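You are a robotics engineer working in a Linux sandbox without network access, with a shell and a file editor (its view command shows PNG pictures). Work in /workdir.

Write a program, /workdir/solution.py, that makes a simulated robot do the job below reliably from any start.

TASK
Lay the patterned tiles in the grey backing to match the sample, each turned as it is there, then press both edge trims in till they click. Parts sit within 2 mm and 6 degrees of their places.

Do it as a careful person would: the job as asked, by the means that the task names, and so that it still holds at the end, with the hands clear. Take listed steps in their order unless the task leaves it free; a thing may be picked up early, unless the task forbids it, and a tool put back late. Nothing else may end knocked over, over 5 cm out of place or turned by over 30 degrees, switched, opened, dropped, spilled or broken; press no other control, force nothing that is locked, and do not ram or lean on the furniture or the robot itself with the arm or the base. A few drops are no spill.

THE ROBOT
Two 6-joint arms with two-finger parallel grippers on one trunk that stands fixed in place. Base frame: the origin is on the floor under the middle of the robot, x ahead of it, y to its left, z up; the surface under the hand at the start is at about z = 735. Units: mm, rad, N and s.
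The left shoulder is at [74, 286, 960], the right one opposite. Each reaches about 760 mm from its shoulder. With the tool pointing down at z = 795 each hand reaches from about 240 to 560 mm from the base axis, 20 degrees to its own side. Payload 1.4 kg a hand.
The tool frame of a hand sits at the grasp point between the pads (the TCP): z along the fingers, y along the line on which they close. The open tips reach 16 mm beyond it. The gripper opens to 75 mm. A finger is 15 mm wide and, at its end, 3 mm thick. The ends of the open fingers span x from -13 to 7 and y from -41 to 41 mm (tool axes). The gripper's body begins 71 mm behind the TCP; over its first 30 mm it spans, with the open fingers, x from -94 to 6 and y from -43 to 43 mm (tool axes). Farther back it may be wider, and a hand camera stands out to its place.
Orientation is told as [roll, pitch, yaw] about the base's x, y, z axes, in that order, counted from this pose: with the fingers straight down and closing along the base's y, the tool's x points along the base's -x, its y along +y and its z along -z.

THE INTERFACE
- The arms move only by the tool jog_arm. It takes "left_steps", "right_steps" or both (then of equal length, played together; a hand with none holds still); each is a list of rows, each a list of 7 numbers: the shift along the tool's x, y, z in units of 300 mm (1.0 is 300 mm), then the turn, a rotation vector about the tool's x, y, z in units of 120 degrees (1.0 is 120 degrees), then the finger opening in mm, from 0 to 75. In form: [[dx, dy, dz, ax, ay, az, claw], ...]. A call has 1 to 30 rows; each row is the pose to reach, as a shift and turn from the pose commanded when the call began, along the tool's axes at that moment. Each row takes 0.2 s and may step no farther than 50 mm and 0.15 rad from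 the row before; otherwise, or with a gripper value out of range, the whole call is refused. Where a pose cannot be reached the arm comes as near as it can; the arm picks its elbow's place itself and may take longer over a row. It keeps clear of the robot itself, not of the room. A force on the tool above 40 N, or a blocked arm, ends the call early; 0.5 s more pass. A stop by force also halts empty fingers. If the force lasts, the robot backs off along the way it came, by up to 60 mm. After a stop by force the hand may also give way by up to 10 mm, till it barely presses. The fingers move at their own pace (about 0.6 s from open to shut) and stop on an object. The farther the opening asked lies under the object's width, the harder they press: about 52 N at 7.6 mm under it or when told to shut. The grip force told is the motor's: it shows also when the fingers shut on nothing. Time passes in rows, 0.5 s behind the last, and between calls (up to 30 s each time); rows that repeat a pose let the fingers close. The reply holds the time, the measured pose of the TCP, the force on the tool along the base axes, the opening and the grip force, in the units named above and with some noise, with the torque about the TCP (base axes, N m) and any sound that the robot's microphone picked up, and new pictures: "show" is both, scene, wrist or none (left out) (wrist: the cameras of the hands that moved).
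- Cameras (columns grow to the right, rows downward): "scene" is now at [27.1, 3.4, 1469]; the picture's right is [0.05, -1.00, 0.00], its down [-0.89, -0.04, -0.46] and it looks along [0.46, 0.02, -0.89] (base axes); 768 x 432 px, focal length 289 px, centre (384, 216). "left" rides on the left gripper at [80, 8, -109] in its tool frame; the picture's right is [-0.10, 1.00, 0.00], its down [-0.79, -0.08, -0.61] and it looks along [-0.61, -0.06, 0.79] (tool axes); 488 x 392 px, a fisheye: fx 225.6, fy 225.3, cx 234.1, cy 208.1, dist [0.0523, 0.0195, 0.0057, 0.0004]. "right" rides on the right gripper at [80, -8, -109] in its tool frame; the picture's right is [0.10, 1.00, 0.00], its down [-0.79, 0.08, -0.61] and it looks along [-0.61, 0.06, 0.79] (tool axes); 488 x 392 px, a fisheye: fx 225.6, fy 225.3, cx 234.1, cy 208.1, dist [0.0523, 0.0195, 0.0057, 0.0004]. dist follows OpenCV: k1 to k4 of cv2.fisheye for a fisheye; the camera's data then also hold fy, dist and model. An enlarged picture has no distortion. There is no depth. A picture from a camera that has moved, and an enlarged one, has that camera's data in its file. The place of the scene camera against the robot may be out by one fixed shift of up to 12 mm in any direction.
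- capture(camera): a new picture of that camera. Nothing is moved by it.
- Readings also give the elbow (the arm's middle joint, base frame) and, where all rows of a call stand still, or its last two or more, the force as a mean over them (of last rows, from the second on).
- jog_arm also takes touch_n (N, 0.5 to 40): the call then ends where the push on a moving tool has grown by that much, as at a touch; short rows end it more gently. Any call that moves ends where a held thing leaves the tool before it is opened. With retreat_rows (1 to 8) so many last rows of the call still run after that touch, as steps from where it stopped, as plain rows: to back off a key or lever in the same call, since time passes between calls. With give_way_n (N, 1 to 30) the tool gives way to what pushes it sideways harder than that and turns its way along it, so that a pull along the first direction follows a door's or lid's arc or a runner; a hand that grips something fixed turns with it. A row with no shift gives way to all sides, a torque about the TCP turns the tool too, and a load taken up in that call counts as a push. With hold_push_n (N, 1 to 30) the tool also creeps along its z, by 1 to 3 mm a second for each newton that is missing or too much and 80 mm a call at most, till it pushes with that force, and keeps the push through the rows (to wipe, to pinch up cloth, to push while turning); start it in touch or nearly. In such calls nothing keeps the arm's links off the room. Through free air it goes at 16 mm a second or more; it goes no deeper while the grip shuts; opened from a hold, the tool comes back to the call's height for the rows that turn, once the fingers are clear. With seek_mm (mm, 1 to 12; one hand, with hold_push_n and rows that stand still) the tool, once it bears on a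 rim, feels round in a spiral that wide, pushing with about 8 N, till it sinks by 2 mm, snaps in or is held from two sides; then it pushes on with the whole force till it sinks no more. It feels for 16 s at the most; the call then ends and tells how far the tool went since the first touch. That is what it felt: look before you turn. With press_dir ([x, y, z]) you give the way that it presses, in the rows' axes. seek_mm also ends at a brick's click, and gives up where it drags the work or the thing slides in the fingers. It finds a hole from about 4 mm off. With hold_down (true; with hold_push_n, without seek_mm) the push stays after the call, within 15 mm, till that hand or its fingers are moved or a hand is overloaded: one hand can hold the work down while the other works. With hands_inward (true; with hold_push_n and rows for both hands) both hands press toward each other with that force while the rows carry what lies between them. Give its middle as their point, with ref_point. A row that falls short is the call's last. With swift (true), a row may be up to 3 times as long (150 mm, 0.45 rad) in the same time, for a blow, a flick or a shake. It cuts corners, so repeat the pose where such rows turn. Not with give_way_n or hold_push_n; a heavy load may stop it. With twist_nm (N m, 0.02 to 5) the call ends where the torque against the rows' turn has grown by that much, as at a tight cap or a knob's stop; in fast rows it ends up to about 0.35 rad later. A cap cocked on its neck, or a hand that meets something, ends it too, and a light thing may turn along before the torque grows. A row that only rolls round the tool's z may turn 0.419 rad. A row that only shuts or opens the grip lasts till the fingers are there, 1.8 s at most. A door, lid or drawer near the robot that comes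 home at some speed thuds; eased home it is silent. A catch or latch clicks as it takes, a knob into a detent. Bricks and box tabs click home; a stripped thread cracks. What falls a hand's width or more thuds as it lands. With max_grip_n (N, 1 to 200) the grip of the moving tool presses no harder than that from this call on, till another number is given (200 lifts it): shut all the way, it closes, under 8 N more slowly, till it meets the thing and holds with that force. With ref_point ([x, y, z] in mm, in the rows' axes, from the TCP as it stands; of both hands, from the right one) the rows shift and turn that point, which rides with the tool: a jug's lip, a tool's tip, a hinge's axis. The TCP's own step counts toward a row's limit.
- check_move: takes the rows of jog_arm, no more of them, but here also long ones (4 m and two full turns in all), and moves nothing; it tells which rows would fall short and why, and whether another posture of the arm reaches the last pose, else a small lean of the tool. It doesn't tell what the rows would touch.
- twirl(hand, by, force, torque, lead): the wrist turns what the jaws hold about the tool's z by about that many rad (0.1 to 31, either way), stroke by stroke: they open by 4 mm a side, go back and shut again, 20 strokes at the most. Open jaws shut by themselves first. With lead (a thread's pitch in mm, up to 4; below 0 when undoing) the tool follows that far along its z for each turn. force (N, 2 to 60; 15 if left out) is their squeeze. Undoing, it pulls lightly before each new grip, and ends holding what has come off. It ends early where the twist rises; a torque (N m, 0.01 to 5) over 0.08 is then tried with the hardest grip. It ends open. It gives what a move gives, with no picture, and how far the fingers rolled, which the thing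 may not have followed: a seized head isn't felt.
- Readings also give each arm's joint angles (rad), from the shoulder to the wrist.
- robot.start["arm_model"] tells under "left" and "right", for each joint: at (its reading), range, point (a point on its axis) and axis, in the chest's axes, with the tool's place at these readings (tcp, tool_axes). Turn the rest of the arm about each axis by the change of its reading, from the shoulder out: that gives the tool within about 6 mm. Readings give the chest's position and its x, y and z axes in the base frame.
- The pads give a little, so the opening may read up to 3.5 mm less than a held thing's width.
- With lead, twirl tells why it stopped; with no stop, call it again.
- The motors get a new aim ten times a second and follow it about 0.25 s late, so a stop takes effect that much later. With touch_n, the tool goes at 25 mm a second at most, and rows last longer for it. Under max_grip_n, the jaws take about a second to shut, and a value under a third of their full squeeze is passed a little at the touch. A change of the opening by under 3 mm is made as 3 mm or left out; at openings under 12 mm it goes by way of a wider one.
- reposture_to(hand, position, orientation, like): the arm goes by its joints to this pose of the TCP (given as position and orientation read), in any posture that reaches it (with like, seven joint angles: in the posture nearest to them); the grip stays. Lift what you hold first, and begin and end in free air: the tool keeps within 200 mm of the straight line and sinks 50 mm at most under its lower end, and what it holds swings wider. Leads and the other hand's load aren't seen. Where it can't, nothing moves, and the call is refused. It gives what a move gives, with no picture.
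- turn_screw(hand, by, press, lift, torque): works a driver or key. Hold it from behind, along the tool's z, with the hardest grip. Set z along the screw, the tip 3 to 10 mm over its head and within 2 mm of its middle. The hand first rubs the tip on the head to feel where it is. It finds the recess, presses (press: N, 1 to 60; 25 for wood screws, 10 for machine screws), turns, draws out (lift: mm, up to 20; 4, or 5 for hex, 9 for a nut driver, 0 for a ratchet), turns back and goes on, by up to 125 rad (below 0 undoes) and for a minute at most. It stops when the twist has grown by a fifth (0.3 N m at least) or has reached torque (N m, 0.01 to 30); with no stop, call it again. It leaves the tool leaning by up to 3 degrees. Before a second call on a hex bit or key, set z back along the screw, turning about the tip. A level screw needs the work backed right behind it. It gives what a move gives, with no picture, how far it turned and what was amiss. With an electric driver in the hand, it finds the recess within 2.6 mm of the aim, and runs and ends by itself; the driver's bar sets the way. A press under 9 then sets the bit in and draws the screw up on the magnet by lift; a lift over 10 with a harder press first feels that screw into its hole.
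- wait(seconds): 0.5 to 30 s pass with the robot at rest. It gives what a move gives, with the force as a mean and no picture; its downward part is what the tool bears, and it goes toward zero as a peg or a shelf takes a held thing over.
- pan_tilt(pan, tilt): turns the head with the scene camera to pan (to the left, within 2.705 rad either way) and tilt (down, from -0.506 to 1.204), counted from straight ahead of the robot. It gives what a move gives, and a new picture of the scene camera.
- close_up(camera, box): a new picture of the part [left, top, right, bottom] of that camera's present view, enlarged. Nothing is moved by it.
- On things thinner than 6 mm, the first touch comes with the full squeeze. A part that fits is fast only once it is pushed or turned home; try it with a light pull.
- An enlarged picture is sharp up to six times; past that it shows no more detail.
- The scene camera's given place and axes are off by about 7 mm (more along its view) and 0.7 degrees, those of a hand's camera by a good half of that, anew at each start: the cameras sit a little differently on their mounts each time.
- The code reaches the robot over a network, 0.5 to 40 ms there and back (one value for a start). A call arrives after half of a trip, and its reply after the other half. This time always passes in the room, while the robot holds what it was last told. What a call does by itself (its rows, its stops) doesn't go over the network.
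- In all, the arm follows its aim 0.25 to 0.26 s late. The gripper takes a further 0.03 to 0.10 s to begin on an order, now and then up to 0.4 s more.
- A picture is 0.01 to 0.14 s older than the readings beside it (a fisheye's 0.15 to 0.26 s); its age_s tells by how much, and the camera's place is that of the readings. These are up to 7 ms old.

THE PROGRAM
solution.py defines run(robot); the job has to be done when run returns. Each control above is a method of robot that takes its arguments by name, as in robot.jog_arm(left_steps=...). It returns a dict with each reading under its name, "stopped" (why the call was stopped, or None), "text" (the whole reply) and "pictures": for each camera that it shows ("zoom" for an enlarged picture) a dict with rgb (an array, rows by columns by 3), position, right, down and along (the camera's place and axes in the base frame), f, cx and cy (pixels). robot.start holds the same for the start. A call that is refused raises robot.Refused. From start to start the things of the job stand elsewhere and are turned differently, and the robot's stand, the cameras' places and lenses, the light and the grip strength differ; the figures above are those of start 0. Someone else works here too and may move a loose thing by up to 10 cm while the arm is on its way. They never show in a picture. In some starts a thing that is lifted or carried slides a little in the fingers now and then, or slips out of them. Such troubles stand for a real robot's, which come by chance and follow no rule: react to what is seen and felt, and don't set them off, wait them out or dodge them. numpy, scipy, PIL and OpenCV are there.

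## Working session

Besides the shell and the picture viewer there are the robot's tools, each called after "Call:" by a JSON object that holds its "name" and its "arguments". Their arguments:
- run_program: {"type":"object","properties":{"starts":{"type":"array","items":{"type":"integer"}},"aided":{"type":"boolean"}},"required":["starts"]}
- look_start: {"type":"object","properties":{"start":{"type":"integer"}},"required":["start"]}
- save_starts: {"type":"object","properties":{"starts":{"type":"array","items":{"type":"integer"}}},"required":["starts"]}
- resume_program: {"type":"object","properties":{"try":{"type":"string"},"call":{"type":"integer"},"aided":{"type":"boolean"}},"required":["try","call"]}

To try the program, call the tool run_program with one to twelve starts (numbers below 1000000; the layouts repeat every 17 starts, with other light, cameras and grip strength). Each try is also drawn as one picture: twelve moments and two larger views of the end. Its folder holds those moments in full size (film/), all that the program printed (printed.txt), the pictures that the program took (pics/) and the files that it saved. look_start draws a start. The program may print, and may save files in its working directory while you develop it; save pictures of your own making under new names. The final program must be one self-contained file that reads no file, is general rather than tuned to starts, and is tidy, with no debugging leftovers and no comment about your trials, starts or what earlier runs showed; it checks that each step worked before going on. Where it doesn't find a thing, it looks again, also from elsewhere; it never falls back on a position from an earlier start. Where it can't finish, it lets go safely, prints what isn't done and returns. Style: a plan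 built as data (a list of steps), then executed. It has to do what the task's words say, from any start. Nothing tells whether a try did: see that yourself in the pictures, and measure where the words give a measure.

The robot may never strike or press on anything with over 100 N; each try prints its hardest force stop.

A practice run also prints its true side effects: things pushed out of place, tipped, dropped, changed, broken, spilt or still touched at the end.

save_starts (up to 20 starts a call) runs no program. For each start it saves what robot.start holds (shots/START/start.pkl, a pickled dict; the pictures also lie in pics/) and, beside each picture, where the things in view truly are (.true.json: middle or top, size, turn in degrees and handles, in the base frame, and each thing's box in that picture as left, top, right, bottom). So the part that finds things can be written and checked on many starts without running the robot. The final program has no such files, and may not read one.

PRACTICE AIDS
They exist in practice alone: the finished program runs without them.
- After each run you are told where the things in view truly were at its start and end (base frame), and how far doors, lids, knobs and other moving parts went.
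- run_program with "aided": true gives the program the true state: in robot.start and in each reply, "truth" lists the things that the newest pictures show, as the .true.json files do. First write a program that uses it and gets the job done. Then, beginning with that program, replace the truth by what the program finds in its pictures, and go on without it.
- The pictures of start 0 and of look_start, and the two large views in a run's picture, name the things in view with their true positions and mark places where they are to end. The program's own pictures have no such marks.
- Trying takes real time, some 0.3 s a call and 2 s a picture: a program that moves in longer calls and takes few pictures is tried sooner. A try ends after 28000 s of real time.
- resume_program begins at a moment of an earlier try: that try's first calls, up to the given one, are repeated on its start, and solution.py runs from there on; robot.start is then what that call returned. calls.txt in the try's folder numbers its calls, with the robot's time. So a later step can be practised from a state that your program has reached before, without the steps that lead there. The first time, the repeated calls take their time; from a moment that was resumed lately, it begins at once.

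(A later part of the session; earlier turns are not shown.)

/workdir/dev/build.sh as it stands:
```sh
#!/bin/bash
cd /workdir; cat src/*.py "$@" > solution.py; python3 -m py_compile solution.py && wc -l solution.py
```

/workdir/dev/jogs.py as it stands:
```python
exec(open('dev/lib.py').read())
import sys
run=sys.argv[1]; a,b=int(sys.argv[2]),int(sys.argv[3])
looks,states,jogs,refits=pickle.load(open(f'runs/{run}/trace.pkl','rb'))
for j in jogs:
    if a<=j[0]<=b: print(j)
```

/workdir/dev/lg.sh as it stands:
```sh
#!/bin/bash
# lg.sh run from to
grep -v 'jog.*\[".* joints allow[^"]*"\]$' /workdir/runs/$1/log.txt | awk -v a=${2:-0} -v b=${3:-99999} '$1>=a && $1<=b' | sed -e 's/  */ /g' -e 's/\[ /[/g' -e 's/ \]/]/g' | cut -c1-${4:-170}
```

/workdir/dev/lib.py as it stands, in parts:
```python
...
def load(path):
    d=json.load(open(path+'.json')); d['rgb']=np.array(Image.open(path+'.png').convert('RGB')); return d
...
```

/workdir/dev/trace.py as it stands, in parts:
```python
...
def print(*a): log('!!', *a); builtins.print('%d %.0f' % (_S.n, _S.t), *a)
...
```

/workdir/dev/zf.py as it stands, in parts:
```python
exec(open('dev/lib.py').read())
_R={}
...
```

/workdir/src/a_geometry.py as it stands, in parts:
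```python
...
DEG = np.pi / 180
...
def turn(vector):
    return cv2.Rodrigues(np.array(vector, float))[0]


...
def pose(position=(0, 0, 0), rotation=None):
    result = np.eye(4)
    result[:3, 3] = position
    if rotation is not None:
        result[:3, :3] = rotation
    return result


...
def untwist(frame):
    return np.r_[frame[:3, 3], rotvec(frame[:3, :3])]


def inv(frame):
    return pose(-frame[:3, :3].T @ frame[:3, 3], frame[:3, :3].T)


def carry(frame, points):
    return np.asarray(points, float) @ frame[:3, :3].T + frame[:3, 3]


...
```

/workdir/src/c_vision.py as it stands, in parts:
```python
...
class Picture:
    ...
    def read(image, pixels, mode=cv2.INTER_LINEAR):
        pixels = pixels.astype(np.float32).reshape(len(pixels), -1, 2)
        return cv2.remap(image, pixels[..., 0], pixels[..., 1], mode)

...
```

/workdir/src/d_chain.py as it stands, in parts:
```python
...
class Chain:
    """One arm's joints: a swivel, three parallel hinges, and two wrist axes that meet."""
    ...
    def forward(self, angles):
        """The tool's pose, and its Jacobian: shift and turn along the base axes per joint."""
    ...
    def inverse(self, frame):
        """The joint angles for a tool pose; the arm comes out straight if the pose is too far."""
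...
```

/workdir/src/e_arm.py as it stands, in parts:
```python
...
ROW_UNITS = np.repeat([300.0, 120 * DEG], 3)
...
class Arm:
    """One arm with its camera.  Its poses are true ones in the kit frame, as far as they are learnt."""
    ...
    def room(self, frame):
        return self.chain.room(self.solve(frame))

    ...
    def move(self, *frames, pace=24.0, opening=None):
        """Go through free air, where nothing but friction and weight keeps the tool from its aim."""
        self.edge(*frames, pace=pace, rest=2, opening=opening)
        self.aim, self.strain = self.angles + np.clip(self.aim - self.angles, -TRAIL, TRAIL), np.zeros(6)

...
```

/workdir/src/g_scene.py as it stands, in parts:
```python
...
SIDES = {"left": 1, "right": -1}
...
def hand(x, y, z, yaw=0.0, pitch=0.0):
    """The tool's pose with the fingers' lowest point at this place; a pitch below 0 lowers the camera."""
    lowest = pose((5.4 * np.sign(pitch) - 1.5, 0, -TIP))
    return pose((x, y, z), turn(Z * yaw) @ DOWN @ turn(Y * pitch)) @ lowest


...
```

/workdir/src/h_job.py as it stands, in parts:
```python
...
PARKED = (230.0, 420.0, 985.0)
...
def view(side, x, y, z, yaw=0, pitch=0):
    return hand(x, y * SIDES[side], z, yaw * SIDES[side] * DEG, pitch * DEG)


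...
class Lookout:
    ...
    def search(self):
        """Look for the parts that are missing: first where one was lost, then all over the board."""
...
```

View /tmp/m.png

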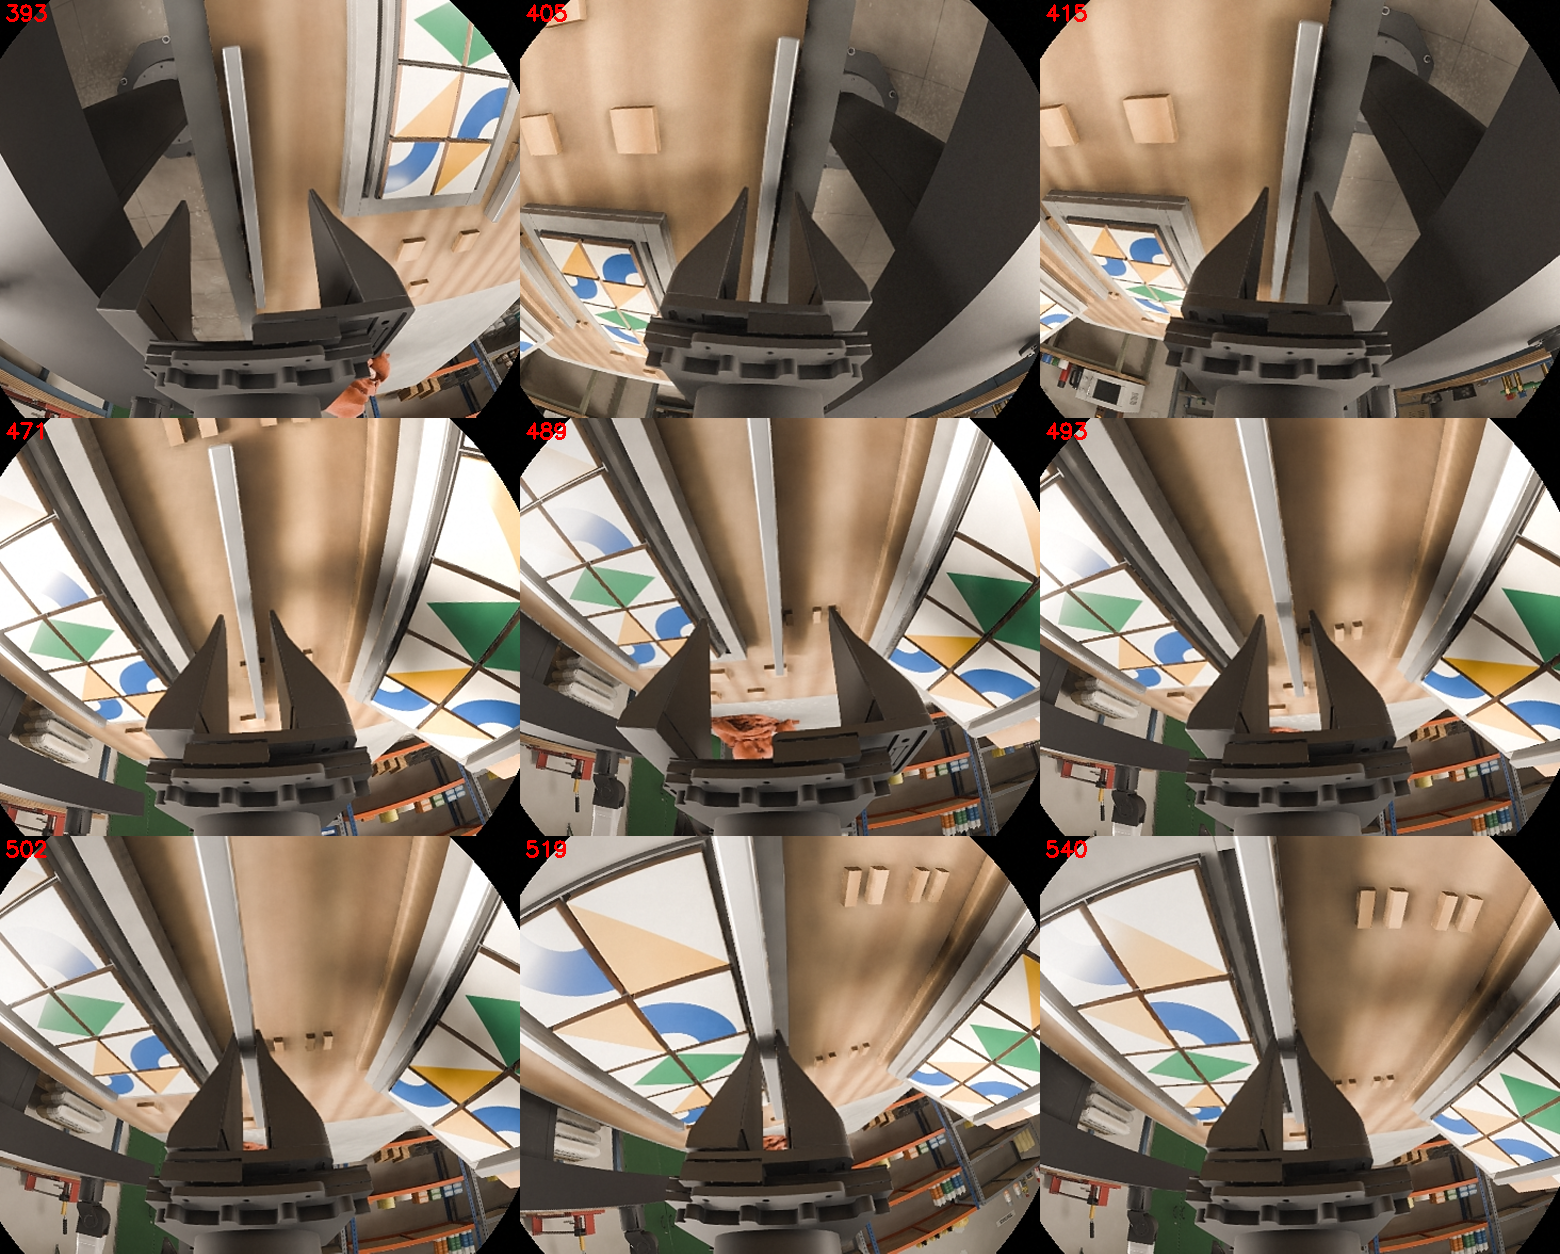

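```bash
cd /workdir; f(){ dev/lg.sh 014_start$1 $2 $3 125 | grep -v ' kit [01]' | grep -v 'jog.*\[\]$' | cut -d' ' -f2,4- ; }; f 17 432 552; echo; f 20 478 545; echo; f 28 408 475
```

```text
443 close trimfit 0.75 n154 [179.1 -57.1 -8.2 -0.7 0.2 177.5]
445 jog right F [-1.2 0.2 -1.4] gap 0.0 ['stopped in row 7 (right hand): the held thing left the tool; the commanded pos
445 TRUTH aluminium edge trim [593. -33. 758.] -92.0 13
445 !! stand the far trim in its slot: the right arm stopped: stopped in row 7 (right hand): the held thing left the too
445 recover
451 scan right [52. -164. 138.] missing {} loose 1
451 take trim [180. -58. 3.] right flip 0 pitch 20 roll 14
461 close trimfit 0.70 n142 [181.6 -57.3 -10.6 -0.8 -0. 177.5]
464 held gap 9.8 F [-5.2 -1.4 -0.9]
465 held trim 0.87 [-0.8 2.2 0. -0. 0. 0.1]
472 tongue [-1.1 131.5 4.6] held 10.9 far [-1.1 22.8] F [1.2 0.8 -0.6] L [-0. 1.1 3.]
474 tongue [-1.7 132. 2.2] held 8.4 far [-1.8 20.3] F [-2.2 -1.6 0.4] L [0.3 -0.9 0.9]
476 tongue [-1.6 131.4 -2.] held 4.9 far [-2.6 18.1] F [-3.3 -1.2 0.3] L [-1.5 -0.3 -1.6]
478 tongue [-1.3 131.6 -3.6] held 3.4 far [-1.9 16.8] F [-0.4 -0.5 0.8] L [-3.2 -2.8 -5.3]
480 tongue [-1.3 131.6 -3.6] held 2.8 far [-1.4 15.1] F [-0.9 -0.7 -0.5] L [-4.1 -2.7 -5.3]
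482 tongue [-1.2 131.5 -3.9] held 2.6 far [-1.5 14.8] F [1. 0.6 0.6] L [-6.9 -4.1 -6.]
484 tongue [-1.2 131.5 -3.9] held 2.5 far [-1.6 14.6] F [1.6 1.6 0.5] L [-7.9 -4.4 -3.6]
486 tongue [-1.2 132.5 -5.5] held -0.5 far [-3.1 9.2] F [0.4 0.2 0.3] L [-9.4 -7. -7.8]
488 tongue [-1.9 133.2 -2.1] held -0.3 far [-3.1 3.1] F [-2.7 -1.1 4.6] L [-10.6 -8.6 -13.9]
488 !! stand the far trim in its slot: the trim did not go into its slot
488 recover
502 levelled [-0.8 2.2 -4. 0.1 -0.3 0.1]
510 tongue [-1.3 130.7 3.3] held 9.9 far [-2.4 22.5] F [1.9 0.7 -1.2] L [1.3 1.7 4.5]
512 tongue [-1.5 131.2 1.] held 7.6 far [-2.3 20.1] F [0.5 0.1 0.6] L [1. -1. -1.1]
514 tongue [-1.4 131.6 -1.6] held 5.2 far [-1. 18.] F [0.1 0.2 0.6] L [-1.6 -1.6 -3.2]
516 tongue [-1. 131.4 -4.4] held 2.4 far [-1.6 15.4] F [0.5 1.6 0.2] L [-2.7 -2.2 -4.]
518 tongue [-1. 131.4 -4.4] held 2.4 far [-1.7 15.2] F [-0.9 0. 0.1] L [-3.8 -2.5 -3.]
520 tongue [-1. 131.4 -4.4] held 2.4 far [-1.6 15.3] F [1.8 1. 0.3] L [-5.3 -3.6 -2.1]
522 tongue [-1. 131.5 -4.4] held 2.5 far [-1.6 15.6] F [-0.5 -1.1 -0.6] L [-7. -3.7 -1.2]
524 tongue [-1.6 135. -4.5] held -0.8 far [-4.7 6.2] F [-0.8 -0.5 -0.8] L [-8.3 -5.3 -4.2]
525 TRUTH aluminium edge trim [479. 25. 770.] -90.0 0
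526 tongue [-2.4 136.1 -5.6] held -5.5 far [-2.9 -5.4] F [-1.8 -1. 0.5] L [-8.4 -4.6 -5.8]
532 jog right F [-6.7 -5.7 19.6] gap 9.8 ['heard: snap']
533 pushed; clicks 1
534 let go
535 STEP press the far trim home
551 TRUTH blue patterned tile [443. -29. 769.] 0.0 0
551 !! press the far trim home: the fingers slid off the trim
551 recover

478 STEP stand the far trim in its slot
478 take trim [190. -25. 3.] left flip 0 pitch 10 roll 22
487 close trimfit 0.74 n132 [192.5 -26.6 -8.3 -0.1 -0.3 1.1]
488 TRUTH aluminium edge trim [663. 99. 758.] -89.0 21
489 held gap 9.9 F [0.5 -0.3 -0.8]
490 held trim 0.73 [0.5 -0.2 0. 0. 0. -0.]
496 tongue [-0.6 132.3 5.] held 11.8 far [-0.2 24.5] F [0.1 -0.2 1.4] L [-1.8 -0.6 -3.2]
498 tongue [-0.6 132.1 1.5] held 7.9 far [-1.2 19.9] F [-1. 1. 1.2] L [-3.3 -1.2 -3.6]
500 tongue [-0.9 132. -1.4] held 5.2 far [-1.5 17.8] F [0.9 -0.4 1.2] L [-4.4 -1.3 -1.1]
502 tongue [-0.9 132. -1.5] held 5.3 far [-1.7 18.] F [-0.3 -0.1 3.1] L [-6. 0.2 -3.9]
504 tongue [-0.9 132. -1.7] held 5.1 far [-1.6 17.8] F [0.3 0.9 2.7] L [-9.6 1.2 -9.8]
506 tongue [-0.9 132. -1.6] held 5.1 far [-1.6 17.8] F [-0.6 0.8 3.7] L [-11.7 1.6 -12.6]
508 tongue [-1.1 132.5 1.1] held 5.5 far [0.1 13.8] F [-1.8 -0.7 5.1] L [-12.5 4.5 -17.6]
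510 tongue [-0.6 133. 3.9] held 5.0 far [0.9 7.1] F [-1.4 -0.4 9.7] L [-15.5 6.7 -29.7]
510 !! stand the far trim in its slot: the trim did not go into its slot
510 recover
522 levelled [0.4 -0.1 -5.8 0.2 0.5 -0.]
527 tongue [-1.9 132.5 4.3] held 10.9 far [-1.3 23.3] F [-0.1 -0.8 0.4] L [-1.5 -1.5 -2.5]
529 tongue [-2.3 132. 0.5] held 7.2 far [-1.8 19.6] F [-4.6 1. -0.4] L [-0.1 -2.2 -0.8]
531 tongue [-1.8 131.1 -3.2] held 3.6 far [-3.4 16.2] F [0.8 -1. -0.2] L [-1.3 -0.5 -3.]
533 tongue [-1.9 133.4 -5.2] held -1.8 far [-4. 4.8] F [-1.9 -0.4 -0.9] L [-1.6 2.2 -2.4]
535 tongue [-2.1 135.7 -5.4] held -1.8 far [-3.2 4.9] F [0.5 -1.4 -0.3] L [-1.8 2.9 1.7]
536 TRUTH aluminium edge trim [529. 125. 771.] -90.0 1
537 tongue [-2.1 135.5 -6.4] held -6.0 far [-2.7 -5.2] F [-2.3 0.1 0.1] L [-3.5 2. -5.4]
544 jog left F [-6.6 1.8 23.9] gap 9.9 ['heard: snap']
545 pushed; clicks 1

417 close trimfit 0.96 n152 [177.6 1.3 -7. 0.5 -1.4 -0.2]
419 held gap 9.7 F [-0.5 0.5 -1.3]
420 held trim 0.97 [-0.2 -1. 0. 0. 0. -0.]
426 tongue [-0.5 132.1 3.6] held 8.5 far [-1.5 21.6] F [-1.2 -1.3 -0.2] L [-0.3 -0.1 1.1]
428 tongue [-0.5 131.7 1.5] held 6.6 far [-0.6 20.3] F [-1.8 0.5 -0.1] L [-2.4 0.5 -3.7]
430 tongue [-0.5 131.4 0.6] held 5.7 far [0.8 19.6] F [-0.9 -0.4 2.] L [-5.4 1.9 -6.5]
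432 tongue [-0.3 130.7 -1.9] held 3.8 far [-0.4 19.2] F [0.4 0. 2.7] L [-7.7 3.4 -7.4]
434 tongue [-0.3 130.5 -2.7] held 2.8 far [-2. 17.4] F [-1.6 1. 2.2] L [-9.5 4.7 -8.9]
436 tongue [-0.6 130.6 -3.5] held 1.9 far [-2.1 16.4] F [1.6 -0.2 1.9] L [-12.3 6.6 -10.2]
438 tongue [-1. 130.8 -2.8] held 1.9 far [-1.3 14.7] F [-0.5 -0.3 3.1] L [-13.1 9.6 -12.]
440 tongue [-1.3 131.5 0.5] held 2.1 far [0.1 6.5] F [-2.7 0.2 8.2] L [-15.2 13.1 -20.5]
440 !! stand the far trim in its slot: the trim did not go into its slot
440 recover
452 levelled [-0.2 -0.9 -2.5 0.5 0.1 -0.]
459 tongue [-2.8 131.7 2.6] held 7.9 far [-4.2 22.4] F [-1.3 0.4 -0.2] L [1.4 -0.6 0.5]
461 tongue [-1.2 131.6 3.7] held 8.7 far [-1.7 22.3] F [-0.4 1. 0.3] L [0.1 1. -1.]
463 tongue [-1.8 134. 0.3] held 5.1 far [-1. 18.3] F [-0.4 0.3 -0.1] L [-0.6 0.5 -2.5]
465 tongue [-2.4 133.9 -3.8] held 1.3 far [-1.1 15.] F [0.9 -0.8 0.] L [-2.3 -1.2 -2.2]
467 tongue [-2.7 136.3 -5.7] held -3.2 far [-3.5 3.4] F [-0.4 0.9 0.1] L [-2.2 0.5 -1.8]
468 TRUTH aluminium edge trim [429. 25. 770.] -90.0 0
469 tongue [-2.5 136.1 -5.6] held -5.8 far [-3.3 -6.3] F [-3.4 0.6 0.3] L [-1.9 0.1 -5.8]
```

```bash
cd /workdir; for r in 013_start0 013_start5 013_start9 014_start{17,19,20,24,25,26,27,28}; do echo -n "$r: "; awk '/take trim/{t=$0; sub(/.*\] /,"",t); printf "\n   %s |", t} /held trim/{printf " fit %s",$5} /levelled/{printf " LEV"} /tongue/{l=$0; n++} /pushed/&&l{sub(/.*held/,"held",l); sub(/F .*/,"",l); printf " n%d %s", n, l; l=""; n=0}' runs/$r/log.txt | tr -s ' '; echo; done; dev/lg.sh 014_start17 535 575 120 | cut -d' ' -f2,4-;  python3 dev/jogs.py 014_start17 540 552
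```

```text
013_start0: 
 left flip 0 pitch 0 roll 0 |
 left flip 0 pitch 0 roll 0 |
 right flip 2 pitch 0 roll 0 | fit 0.66 LEV
 right flip 0 pitch 20 roll 12 | fit 0.76 LEV LEV LEV LEV LEV LEV LEV
013_start5: 
013_start9: 
 left flip 0 pitch 0 roll 0 | fit 0.90
 left flip 0 pitch 0 roll 0 |
 left flip 0 pitch 10 roll 0 | fit 0.89 LEV
014_start17: 
 left flip 0 pitch 0 roll 0 | fit 0.85 n5 held -6.5 far [-1.9 -5.1] 
 right flip 0 pitch 20 roll 12 |
 right flip 0 pitch 20 roll 14 | fit 0.87 LEV n18 held -5.5 far [-2.9 -5.4] 
014_start19: 
 left flip 2 pitch 0 roll 0 |
 right flip 0 pitch 0 roll 0 |
 right flip 0 pitch 10 roll 0 | fit 0.69 n5 held -6.5 far [-3.4 -6.8] 
 left flip 2 pitch 10 roll 4 |
 left flip 2 pitch 20 roll 0 | fit 0.61 LEV LEV LEV LEV LEV LEV
014_start20: 
 left flip 0 pitch 10 roll 8 | fit 0.90 n6 held -6.3 far [-2.9 -5.4] 
 left flip 0 pitch 10 roll 22 | fit 0.73 LEV n14 held -6.0 far [-2.7 -5.2] 
014_start24: 
 right flip 2 pitch 20 roll 4 | fit 0.73 n5 held -8.3 far [-4.3 -7. ] 
 right flip 2 pitch 20 roll 12 | fit 0.82 n6 held -5.4 far [-3.4 -3.9] 
014_start25: 
 left flip 0 pitch 10 roll 0 | fit 0.69 n5 held -7.3 far [-4. -7.4] 
 left flip 0 pitch 20 roll 2 | fit 0.88 n5 held -4.2 far [-2.8 -3.7] 
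014_start26: 
 left flip 2 pitch 0 roll 0 | fit 0.86 n8 held -4.7 far [-2.7 -4.8] 
 left flip 0 pitch 0 roll 0 | fit 0.94 n7 held -4.7 far [-2.8 -4.7] 
014_start27: 
 left flip 0 pitch 0 roll 0 | fit 0.55 n7 held -7.6 far [-2.4 -7.4] 
 left flip 0 pitch 0 roll 0 | fit 0.89 n10 held -6.5 far [-3.2 -5.6] 
014_start28: 
 left flip 2 pitch 0 roll 0 | fit 0.99 n8 held -5.9 far [-2.8 -4.8] 
 left flip 0 pitch 10 roll 0 | fit 0.97 LEV n14 held -5.8 far [-3.3 -6.3] 
535 STEP press the far trim home
539 kit 0.96 n277 [0.9 -0.2 0.7 -0. -0.5 -0.3] 
541 kit 0.96 n260 [0.5 -0. 0.5 -0.1 -0. 0.1] 
545 jog left F [-1.9 0.7 10.] gap 0.0 []
546 jog left F [-0.1 -0.4 14.] gap 0.0 []
547 jog left F [-2.2 -0.2 17.7] gap 0.0 []
548 jog left F [-4.2 2. 21.2] gap 0.0 []
549 jog left F [-7.6 5.1 24.7] gap 0.0 []
550 jog left F [-7.4 4.1 26.7] gap 0.0 []
551 jog left F [-8.8 4.9 31.] gap 0.0 []
551 TRUTH blue patterned tile [443. -29. 769.] 0.0 0
551 !! press the far trim home: the fingers slid off the trim
551 recover
557 kit 0.95 n316 [2.5 0.7 0.2 -0. -0.3 0.2] 
560 kit 0.89 n278 [-0.5 -0. -0.2 0.1 0. -0.1] 
564 jog left F [2.7 -1.5 9.1] gap 0.0 []
565 jog left F [1. 0.2 10.9] gap 0.0 []
566 jog left F [0.1 -0.7 14.3] gap 0.0 []
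567 jog left F [-0.9 -0.2 17.5] gap 0.0 []
568 jog left F [-4.7 3.4 19.6] gap 0.0 []
569 jog left F [-5.5 4.9 23.4] gap 0.0 []
570 jog left F [-7. 4.9 26.9] gap 0.0 []
571 jog left F [-7. 5.3 30.3] gap 0.0 []
572 pushed; clicks 0
573 STEP check the finished panel
(540, 'left', 5, [476.9, 13.2, 803.6], array([ 1.8, -0.3, -1. ]), 0.0)
(542, 'left', 2, [477.9, 13.5, 801.0], array([ 1.8, -0.3,  0.3]), 0.0)
(543, 'left', 4, [477.6, 13.5, 798.3], array([-3.8,  1.5,  2.4]), 0.0)
(544, 'left', 4, [477.9, 13.2, 797.5], array([-1.8,  0. ,  5.6]), 0.0)
(545, 'left', 4, [478.2, 13.1, 796.6], array([-1.9,  0.7, 10. ]), 0.0)
(546, 'left', 4, [478.2, 13.1, 796.1], array([-0.1, -0.4, 14. ]), 0.0)
(547, 'left', 4, [478.3, 13.2, 795.1], array([-2.2, -0.2, 17.7]), 0.0)
(548, 'left', 4, [478.3, 13.1, 794.3], array([-4.2,  2. , 21.2]), 0.0)
(549, 'left', 4, [478.6, 12.9, 793.3], array([-7.6,  5.1, 24.7]), 0.0)
(550, 'left', 4, [478.6, 12.8, 792.6], array([-7.4,  4.1, 26.7]), 0.0)
(551, 'left', 4, [478.2, 13.0, 789.5], array([-8.8,  4.9, 31. ]), 0.0)
(552, 'left', 14, [478.3, 13.3, 798.5], array([-1.9,  0.9,  2.9]), 0.0)
```

```bash
cd /workdir; dev/lg.sh 014_start18 368 390 420; grep -h "out of reach" runs/014_start27/log.txt | cut -c1-600; grep -h 'take' runs/014_start27/log.txt | sed -n 8p;  python3 dev/jogs.py 014_start27 266 272
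```

```text
 368 467 tile 1.00 y0 0.93 [-0.1 0.5 0. -0.1 -0.1 -0.1] F [-0.6 -0.1 0.]
 368 467 miss [-0.1 0.5 0. -0.1 -0.1 -0.1] xy 0.54
 368 467 STEP check the tiles
 371 472 kit 0.96 n765 [-0.9 -1.7 0.4 -0. 0.1 0.] 
 371 472 miss [-0.3 0.3 0.1 0. -0.1 -0.] xy 0.35
 371 472 miss [0.2 -0.1 0.1 -0. 0.1 0.3] xy 0.28
 371 472 miss [0.6 -0.2 0.1 -0. 0. -0.3] xy 0.76
 371 472 miss [0.5 -0.1 0. 0. -0. -0.1] xy 0.51
 371 472 miss [-0.2 -0.5 0. 0. 0. -0.3] xy 0.65
 371 472 miss [0.3 0.1 0.1 -0.1 0.1 -0.] xy 0.29
 371 472 miss [-0.3 -0.2 -0. -0. -0. 0.1] xy 0.28
 371 472 miss [-0. -0.2 0. 0. 0. -0.1] xy 0.28
 371 472 miss [-0.6 0.1 -0. -0.1 0. -0.2] xy 0.66
 373 475 kit 0.95 n635 [-0.1 0.1 0.9 -0.1 -0. -0.1] 
 373 475 miss [0.2 -0.1 0. -0. -0. -0.8] xy 0.51
 373 475 STEP stand the near trim in its slot
 373 475 take trim [-142. -112. 3.] left flip 2 pitch 0 roll 0
 374 478 jog left F [-1.2 2.7 0.] gap 74.9 ["left hand out of reach, approached as far as the arm can: row 10 (row 10: the arm would meet the robot's body; short by 3.0 mm and 0.017 rad)"]
 374 478 !! stand the near trim in its slot: the left arm stopped: out of reach
 374 478 recover
 377 482 take trim [-142. -112. 3.] right flip 0 pitch 0 roll 0
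 381 494 kit 1.00 n159 [-0.6 0.6 2.5 0.2 0.3 0.1] 
 382 495 jog right F [0.1 -0.3 -0.3] gap 27.4 ["right hand out of reach, approached as far as the arm can: row 2 (row 2: the arm would meet the robot's body; short by 9.0 mm and 0.0 rad)"]
 382 495 !! stand the near trim in its slot: the right arm stopped: out of reach
 382 495 recover
 385 499 take trim [-142. -112. 3.] right flip 0 pitch 10 roll 0
 387 500 kit 0.96 n235 [2.1 0.5 0.7 0.1 -0.1 -0.4] 
 388 501 jog right F [0.8 0.1 0.6] gap 27.0 ["right hand out of reach, approached as far as the arm can: row 2 (row 2: the arm would meet the robot's body; short by 4.0 mm and 0.0 rad)"]
 388 501 !! stand the near trim in its slot: the right arm stopped: out of reach
 388 501 recover
 270   352    jog left F [ 0.6 -3.  -0.5] gap 63.0 ["left hand out of reach, approached as far as the arm can: row 7 (row 7: the arm would meet the robot's body; short by 3.0 mm and 0.0 rad)"]
 270   352 !! lay the tile in row 2, column 4: the left arm stopped: out of reach
 267   341  take blue [ -70. -224.    0.] left pitch 0 cell 8 False
(268, 'left', 4, [288.2, 185.1, 814.4], array([-0.4,  0.3, -1.1]), 75.0)
(269, 'left', 30, [256.8, -38.1, 809.1], array([-1.3,  1.7, -0.6]), 63.0)
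(270, 'left', 9, [251.8, -78.0, 804.0], array([ 0.6, -3. , -0.5]), 63.0)
(271, 'left', 2, [251.7, -77.9, 803.9], array([ 0.1,  0.9, -0.3]), 63.0)
(272, 'left', 4, [251.7, -77.9, 803.9], array([-0.3, -0.3,  0. ]), 63.0)
```

```bash
cd /workdir; grep -c . /dev/null; for r in runs/01[34]_start*; do echo -n "$(grep -c 'heard' $r/log.txt):$(grep -c 'STEP press' $r/log.txt) "; done; echo; grep -h -o 'heard[^]]*' runs/01[34]*/log.txt | sort | uniq -c; cat > dev/x_body.py <<'E'


import pickle
def run(robot):
    rng = np.random.default_rng(int(robot.start["left_position"][0])); out = []
    arms = {s: Arm(robot, s) for s in SIDES}
    for s, a in arms.items(): a.move(view(s, *PARKED))
    for s, a in arms.items():
        a.move(view(s, 380, 60, 850))
        here = a.chain.forward(a.aim)[0]
        for k in range(220):
            y, z, yaw = rng.uniform(-200, 300), rng.choice([760, 775, 810, 900]), rng.choice([0, -90, 90, -45, 45, 180]) + rng.uniform(-5, 5)
            pitch, roll = rng.choice([0, 0, -10, -20, 10]), rng.choice([0, 0, -10, 10])
            frames = [pose((x, y * SIDES[s], z), turn(Y * roll * DEG)) @ hand(0, 0, 0, yaw * DEG, pitch * DEG) for x in np.arange(330, 156, -6)]
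            if a.room(frames[0]) < 0.03: continue
            rows = [(untwist(inv(here) @ f) / ROW_UNITS).tolist() + [40] for f in frames]
            try: r = robot.check_move(**{s + "_steps": rows})
            except robot.Refused as e: print(e); continue
            if len(out) < 4: print(r)
            out.append((s, y, z, yaw, pitch, roll, frames, r["text"]))
        a.move(view(s, *PARKED))
    pickle.dump((out, {k: v for k, v in robot.start.items() if k != 'pictures'}), open('body.pkl', 'wb'))
E
dev/build.sh dev/x_body.py
```

```text
0
1:1 0:0 1:1 2:2 0:0 1:1 2:2 0:0 0:0 0:0 2:2 2:2 2:2 2:2 2:2 
     17 heard: snap'
1674 solution.py
```

Call:
{"name": "run_program", "arguments": {"starts": [18], "aided": true}}

```text
start 18: the program ran to its end; ended at 41 s after 289 calls; force stops 0; side effects: none; picture: runs/016_start18/film.png
truly, at the start (base frame, mm): yellow patterned tile middle [385.0, -150.0, 759.0], turned 87.0 degrees; blue patterned tile middle [295.0, 300.0, 759.0], turned -93.0 degrees; green patterned tile middle [340.0, 390.0, 759.0], turned 177.0 degrees; blue patterned tile middle [340.0, -240.0, 759.0], turned -177.0 degrees; yellow patterned tile middle [385.0, 300.0, 759.0], turned -90.0 degrees; blue patterned tile middle [295.0, -150.0, 759.0], turned 3.0 degrees; yellow patterned tile middle [430.0, -240.0, 759.0], turned -93.0 degrees; green patterned tile middle [475.0, -150.0, 759.0], turned 180.0 degrees; yellow patterned tile middle [475.0, 300.0, 759.0], turned 93.0 degrees; blue patterned tile middle [430.0, 390.0, 759.0], turned 90.0 degrees; aluminium edge trim middle [223.0, -37.0, 757.0], turned -94.0 degrees; aluminium edge trim middle [554.0, -101.0, 757.0], turned 79.0 degrees; grey tile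 backing middle [365.0, 75.0, 758.0], turned -90.0 degrees; tiling kit board middle [465.0, 75.0, 745.0], turned -90.0 degrees; finished border sample middle [660.0, 75.0, 830.0], turned -90.0 degrees; orange work t-shirt middle [360.0, -554.0, 776.0], its own corners (two of the hem, then the upper outer ends) [[224.0, -510.0, 737.0], [360.0, -536.0, 736.0], [274.0, -631.0, 738.0], [290.0, -475.0, 736.0]], the middle of its top edge [499.0, -563.0, 744.0], 13% lying open
truly, at the end (base frame, mm): yellow patterned tile middle [385.0, -150.0, 759.0], turned 87.0 degrees; blue patterned tile middle [295.0, 300.0, 759.0], turned -93.0 degrees; green patterned tile middle [340.0, 390.0, 759.0], turned 177.0 degrees; blue patterned tile middle [340.0, -240.0, 759.0], turned -177.0 degrees; yellow patterned tile middle [385.0, 300.0, 759.0], turned -90.0 degrees; blue patterned tile middle [295.0, -150.0, 759.0], turned 3.0 degrees; yellow patterned tile middle [430.0, -240.0, 759.0], turned -93.0 degrees; green patterned tile middle [475.0, -150.0, 759.0], turned 180.0 degrees; yellow patterned tile middle [475.0, 300.0, 759.0], turned 93.0 degrees; blue patterned tile middle [430.0, 390.0, 759.0], turned 90.0 degrees; aluminium edge trim middle [223.0, -37.0, 757.0], turned -94.0 degrees; aluminium edge trim middle [554.0, -101.0, 757.0], turned 79.0 degrees; orange work t-shirt middle [360.0, -554.0, 776.0], its own corners (two of the hem, then the upper outer ends) [[224.0, -510.0, 737.0], [360.0, -536.0, 736.0], [274.0, -631.0, 738.0], [290.0, -475.0, 736.0]], the middle of its top edge [499.0, -563.0, 744.0], 13% lying open; grey tile backing middle [365.0, 75.0, 758.0], turned -90.0 degrees
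': 0, 'foot_top_z': [755.0, 763.0]}, {'name': 'blue patterned tile', 'centre': [295.0, 300.0, 759.0], 'size': [50.0, 50.0, 8.0], 'yaw': -93.0, 'tilt': 0, 'foot_top_z': [755.0, 763.0]}, {'name': 'green patterned tile', 'centre': [340.0, 390.0, 759.0], 'size': [50.0, 50.0, 8.0], 'yaw': 177.0, 'tilt': 0, 'foot_top_z': [755.0, 763.0]}, {'name': 'blue patterned tile', 'centre': [340.0, -240.0, 759.0], 'size': [50.0, 50.0, 8.0], 'yaw': -177.0, 'tilt': 0, 'foot_top_z': [755.0, 763.0]}, {'name': 'yellow patterned tile', 'centre': [385.0, 300.0, 759.0], 'size': [50.0, 50.0, 8.0], 'yaw': -90.0, 'tilt': 0, 'foot_top_z': [755.0, 763.0]}, {'name': 'blue patterned tile', 'centre': [295.0, -150.0, 759.0], 'size': [50.0, 50.0, 8.0], 'yaw': 3.0, 'tilt': 0, 'foot_top_z': [755.0, 763.0]}, {'name': 'yellow patterned tile', 'centre': [430.0, -240.0, 759.0], 'size': [50.0, 50.0, 8.0], 'yaw': -93.0, 'tilt': 0, 'foot_top_z': [755.0, 763.0]}, {'name': 'green patterned tile', 'centre': [475.0, -150.0, 759.0], 'size': [50.0, 50.0, 8.0], 'yaw': 180.0, 'tilt': 0, 'foot_top_z': [755.0, 763.0]}, {'name': 'yellow patterned tile', 'centre': [475.0, 300.0, 759.0], 'size': [50.0, 50.0, 8.0], 'yaw': 93.0, 'tilt': 0, 'foot_top_z': [755.0, 763.0]}, {'name': 'blue patterned tile', 'centre': [430.0, 390.0, 759.0], 'size': [50.0, 50.0, 8.0], 'yaw': 90.0, 'tilt': 0, 'foot_top_z': [755.0, 763.0]}, {'name': 'aluminium edge trim', 'centre': [223.0, -37.0, 757.0], 'size': [270.0, 11.0, 21.0], 'yaw': -94.0, 'tilt': 0, 'foot_top_z': [747.0, 768.0]}, {'name': 'aluminium edge trim', 'centre': [554.0, -101.0, 757.0], 'size': [270.0, 11.0, 21.0], 'yaw': 79.0, 'tilt': 0, 'foot_top_z': [747.0, 768.0]}, {'name': 'grey tile backing', 'centre': [365.0, 75.0, 758.0], 'size': [310.0, 164.0, 22.0], 'yaw': -90.0, 'tilt': 0, 'foot_top_z':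 [747.0, 769.0]}, {'name': 'tiling kit board', 'centre': [465.0, 75.0, 745.0], 'size': [760.0, 550.0, 20.0], 'yaw': -90.0, 'tilt': 0, 'foot_top_z': [735.0, 755.0]}, {'name': 'finished border sample', 'centre': [660.0, 75.0, 830.0], 'size': [310.0, 150.0, 166.0], 'yaw': -90.0, 'tilt': 0, 'foot_top_z': [747.0, 913.0]}, {'name': 'orange work t-shirt', 'centre': [360.0, -554.0, 776.0], 'corners': [[365.0, -434.0, 742.0], [220.0, -512.0, 747.0], [346.0, -667.0, 764.0], [500.0, -555.0, 737.0]], 'top_z': 876.0, 'own_corners': [[224.0, -510.0, 737.0], [360.0, -536.0, 736.0], [274.0, -631.0, 738.0], [290.0, -475.0, 736.0]], 'lies_open': 0.13, 'neck': [499.0, -563.0, 744.0]}], 'pictures': {}}
```

```bash
cd /workdir; cat > /tmp/e.py <<'E'
exec(open('dev/lib.py').read())
import re
out,start=pickle.load(open('runs/016_start18/body.pkl','rb'))
print(len(out))
for o in out[:5]: print(o[:6],o[7].split('truth')[0][:500],'\n')
print(Counter(re.sub(r'[-\d.]+','N',w) for o in out for w in re.findall(r'row \d+: ([^;)]*)',o[7])))
E
python3 /tmp/e.py
```

```text
283
('left', 187.4437684971087, np.int64(760), np.float64(93.92049543816678), np.int64(-10), np.int64(10)) left hand would fall short: row 19, 20, 21, 22, 23, 24, 25, 26, 27, 28, 29 (row 19: joint 6 at its end (1 is at the shoulder); short by 7.0 mm and 0.0 rad; no clear posture reaches the last pose from here) 

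('left', -119.13840690451359, np.int64(810), np.float64(182.6335865094262), np.int64(0), np.int64(0)) left hand would fall short: row 21, 22, 23, 24, 25, 26, 27, 28, 29 (row 21: the arm would meet the robot's body; short by 9.0 mm and 0.0 rad; no clear posture reaches the last pose from here) 

('left', 294.822589460114, np.int64(760), np.float64(-91.19267258894406), np.int64(0), np.int64(-10)) left hand would fall short: row 17, 18, 19, 20, 21, 22, 23, 24, 25, 26, 27, 28, 29 (row 17: the arm would meet the robot's body; short by 8.0 mm and 0.0 rad; no clear posture reaches the last pose from here) 

('left', 265.30999369628375, np.int64(810), np.float64(-1.8838106954000065), np.int64(0), np.int64(0)) left hand would fall short: row 20, 21, 22, 23, 24, 25, 26, 27, 28, 29 (row 20: the arm would meet the robot's body; short by 7.0 mm and 0.0 rad; no clear posture reaches the last pose from here) 

('left', 253.02669514743326, np.int64(810), np.float64(-1.9205444050177825), np.int64(0), np.int64(0)) left hand would fall short: row 20, 21, 22, 23, 24, 25, 26, 27, 28, 29 (row 20: the arm would meet the robot's body; short by 3.0 mm and 0.0 rad; no clear posture reaches the last pose from here) 

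Counter({"the arm would meet the robot's body": 218, 'joint N at its end (N is at the shoulder': 15})
```

```bash
cd /workdir; cat > /tmp/e.py <<'E'
exec(open('dev/lib.py').read())
import re
np.set_printoptions(precision=2,formatter={'float':'{:6.2f}'.format})
out,start=pickle.load(open('runs/016_start18/body.pkl','rb'))
ch={s:Chain(start,s) for s in SIDES}; B=[]; OK=[]
for s,y,z,yaw,pitch,roll,frames,text in out:
    m=re.search(r'row (\d+): the arm would meet',text); m2=re.search(r'row (\d+): ',text)
    def feats(f):
        a=ch[s].inverse(f); w=carry(f,ch[s].wrist_in_tool); return np.r_[a,w*(1,SIDES[s],1),f[:3,3]*(1,SIDES[s],1),yaw*SIDES[s],pitch,roll]
    if m and int(m[1])>1: B.append(feats(frames[int(m[1])-1]))
    OK+=[feats(f) for f in frames[:int(m2[1])-1 if m2 else 99]]
B=np.array(B); OK=np.array(OK); print(ch['left'].points,ch['left'].wrist_in_tool,ch['left'].limits)
B=B[np.argsort(B[:,7])]
for b in B[::4]: print(b[:6],' '.join('%4.0f'%v for v in b[6:]))
pickle.dump((B,OK),open('/tmp/B.pkl','wb'))
E
python3 /tmp/e.py
```

```text
[[ 60.10 300.00 919.20]
 [ 76.60 288.60 960.10]
 [157.30 233.00 1205.20]
 [365.00  89.80 1208.10]
 [397.90  67.20 1134.30]
 [365.40  89.30 1098.80]] [-44.02   0.01 -166.24] [[ -2.58   3.02]
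 [ -1.54   2.06]
 [  0.03   3.05]
 [ -1.54   1.54]
 [  0.03   3.11]
 [ -2.06   2.06]]
[  1.31   0.92   1.15   1.04   1.74  -1.78]  181 -160  983  253 -157  826  183   10    0
[  1.26   0.89   1.21   1.15   1.80  -0.34]  200 -137  979  231  -65  826  -93   10  -10
[  1.09   0.93   1.28   0.77   1.88   1.03]  279 -124  949  295 -123  777   -2  -10  -10
[  1.32   0.67   1.53   0.84   1.90   1.26]  166 -111  999  181 -112  827   -2  -20    0
[  1.22   0.79   1.57   0.72   1.73  -0.40]  206 -101  939  237  -57  776  -93    0  -10
[  1.14   0.81   1.46   1.00   1.58   1.87]  238  -89  958  198  -98  791   42  -10   10
[  1.20   0.76   1.53   1.00   1.89   1.99]  212  -87  964  223  -76  792   44  -20    0
[  1.21   0.53   1.78   0.53   1.73   0.46]  199  -72  999  211  -83  827  -42  -20    0
[  1.11   0.70   1.66   0.78   1.57   0.27]  240  -62  957  211  -29  791  -48    0    0
[  1.09   0.61   1.81   0.49   1.25  -0.47]  244  -50  961  213  -65  792  -93  -20   10
[  1.25   0.49   1.98   0.54   1.90   1.21]  172  -34  964  187  -34  792   -1  -20    0
[  1.00   0.75   1.68   0.98   1.40   0.10]  267  -25  937  194   30  791  -50   10   10
[  0.99   0.74   1.69   0.98   1.39   0.18]  272  -20  936  194   30  791  -44   10   10
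[  1.04   0.58   1.94   0.62   1.57   1.90]  240   -8  942  211  -41  776   49    0    0
[  1.19   0.37   2.03   0.82   2.06   1.98]  179    3  994  220   14  827   43  -20  -10
[  1.09   0.37   1.99   0.82   1.74   1.84]  212   10  998  201    0  827   43  -10    0
[  1.10   0.36   2.05   0.74   1.57  -0.54]  207   15  992  210   58  826  -94    0    0
[  1.09   0.41   2.16   0.49   1.73  -0.41]  206   22  955  231   66  791  -85    0  -10
[  1.01   0.35   2.06   0.73   1.57   1.83]  229   31  992  199   -1  826   47    0    0
[  1.00   0.47   2.11   0.74   1.76   1.80]  227   41  948  208   53  777   46  -20   10
[  1.04   0.33   2.24   0.54   1.89   1.90]  207   49  963  228   38  792   49  -10  -10
[  1.03   0.38   2.26   0.56   1.81  -0.50]  205   56  945  231  129  791  -89   10  -10
[  1.00   0.23   2.22   0.69   1.57   0.94]  213   63  992  169   66  826   -3    0    0
[  0.99   0.31   2.26   0.65   1.91   1.82]  212   68  964  223   79  792   47  -20    0
[  1.04   0.27   2.41   0.37   1.72   1.00]  192   75  948  178   75  777   -2  -10    0
[  0.87   0.35   2.31   0.37   2.05   1.59]  245   83  944  286   93  777   42  -20  -10
[  0.91   0.23   2.41   0.50   1.57   0.84]  213  102  957  169  105  791   -4    0    0
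[  0.85   0.27   2.40   0.49   1.74   1.71]  228  111  948  219  100  777   49  -10    0
[  0.75   0.24   2.26   0.77   1.45  -0.01]  256  116  984  196  146  826  -43    0   10
[  0.74   0.14   2.38   0.63   1.40   1.50]  244  133  983  191   83  826   44   10    0
[  0.83   0.01   2.48   0.65   1.57   0.87]  207  139  992  163  137  826    2    0    0
[  0.58   0.24   2.47   0.13   1.75   0.50]  279  156  949  295  157  777   -3  -10  -10
[  0.63   0.12   2.55   0.47   1.57   1.47]  235  172  957  205  139  791   48    0    0
[  0.62   0.25   2.55   0.49   1.47   0.63]  233  175  933  161  174  776    1   10    0
[  0.62  -0.05   2.53   0.66   1.57   1.33]  227  180  992  193  152  826   40    0    0
[  0.61   0.12   2.65   0.38   1.57  -0.96]  222  188  942  222  232  776  -90    0    0
[  0.49   0.17   2.55   0.48   1.41   1.23]  250  198  948  197  149  791   43   10    0
[  0.45   0.04   2.51   0.76   1.64  -0.39]  245  210  983  197  265  826  -49   10    0
[  0.52  -0.11   2.75   0.34   1.65   0.44]  210  214  963  196  215  792   -4  -10    0
[  0.43   0.01   2.73   0.35   1.74   1.25]  223  226  948  213  215  777   47  -10    0
[  0.36   0.09   2.61   0.60   1.51  -1.16]  238  232  954  207  276  791  -87    0   10
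[  0.32   0.18   2.64   0.41   1.42   1.02]  246  239  933  191  192  776   41   10    0
[  0.29   0.09   2.61   0.61   1.52  -1.25]  243  245  954  213  289  791  -88    0   10
[  0.34  -0.08   2.88   0.18   1.63  -1.25]  201  249  939  231  293  776  -91    0  -10
[  0.23  -0.06   2.55   0.66   1.58   0.30]  255  254  992  211  253  826    4  -10   10
[  0.38  -0.83   2.56   1.10   1.42  -0.44]  152  263 1089  163  251  917  -48  -20    0
[  0.18  -0.11   2.76   0.32   1.60   0.25]  229  269  962  215  266  791    4    0  -10
[  0.15  -0.27   2.71   0.70   1.57   1.70]  211  277  992  210  233  826   88    0    0
[  0.10  -0.37   2.38   1.13   1.57   0.10]  232  283 1082  187  283  916    0    0    0
[  0.11  -0.58   2.53   1.19   1.40   1.60]  185  286 1073  180  214  916   86   10    0
[  0.06  -0.30   2.90   0.25   1.71   0.85]  202  292  963  222  282  792   46  -10  -10
[  0.02  -0.07   2.75   0.47   1.57   1.55]  224  296  957  222  252  791   87    0    0
[ -0.05  -0.04   2.77   0.42   1.22  -1.60]  222  308  949  222  293  777  -89  -20    0
[ -0.11  -0.11   2.61   0.82   1.59   1.53]  233  319  990  207  275  826   94    0   10
[ -0.29  -0.18   2.86   0.30   1.52   1.32]  201  343  954  231  299  791   92    0  -10
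```

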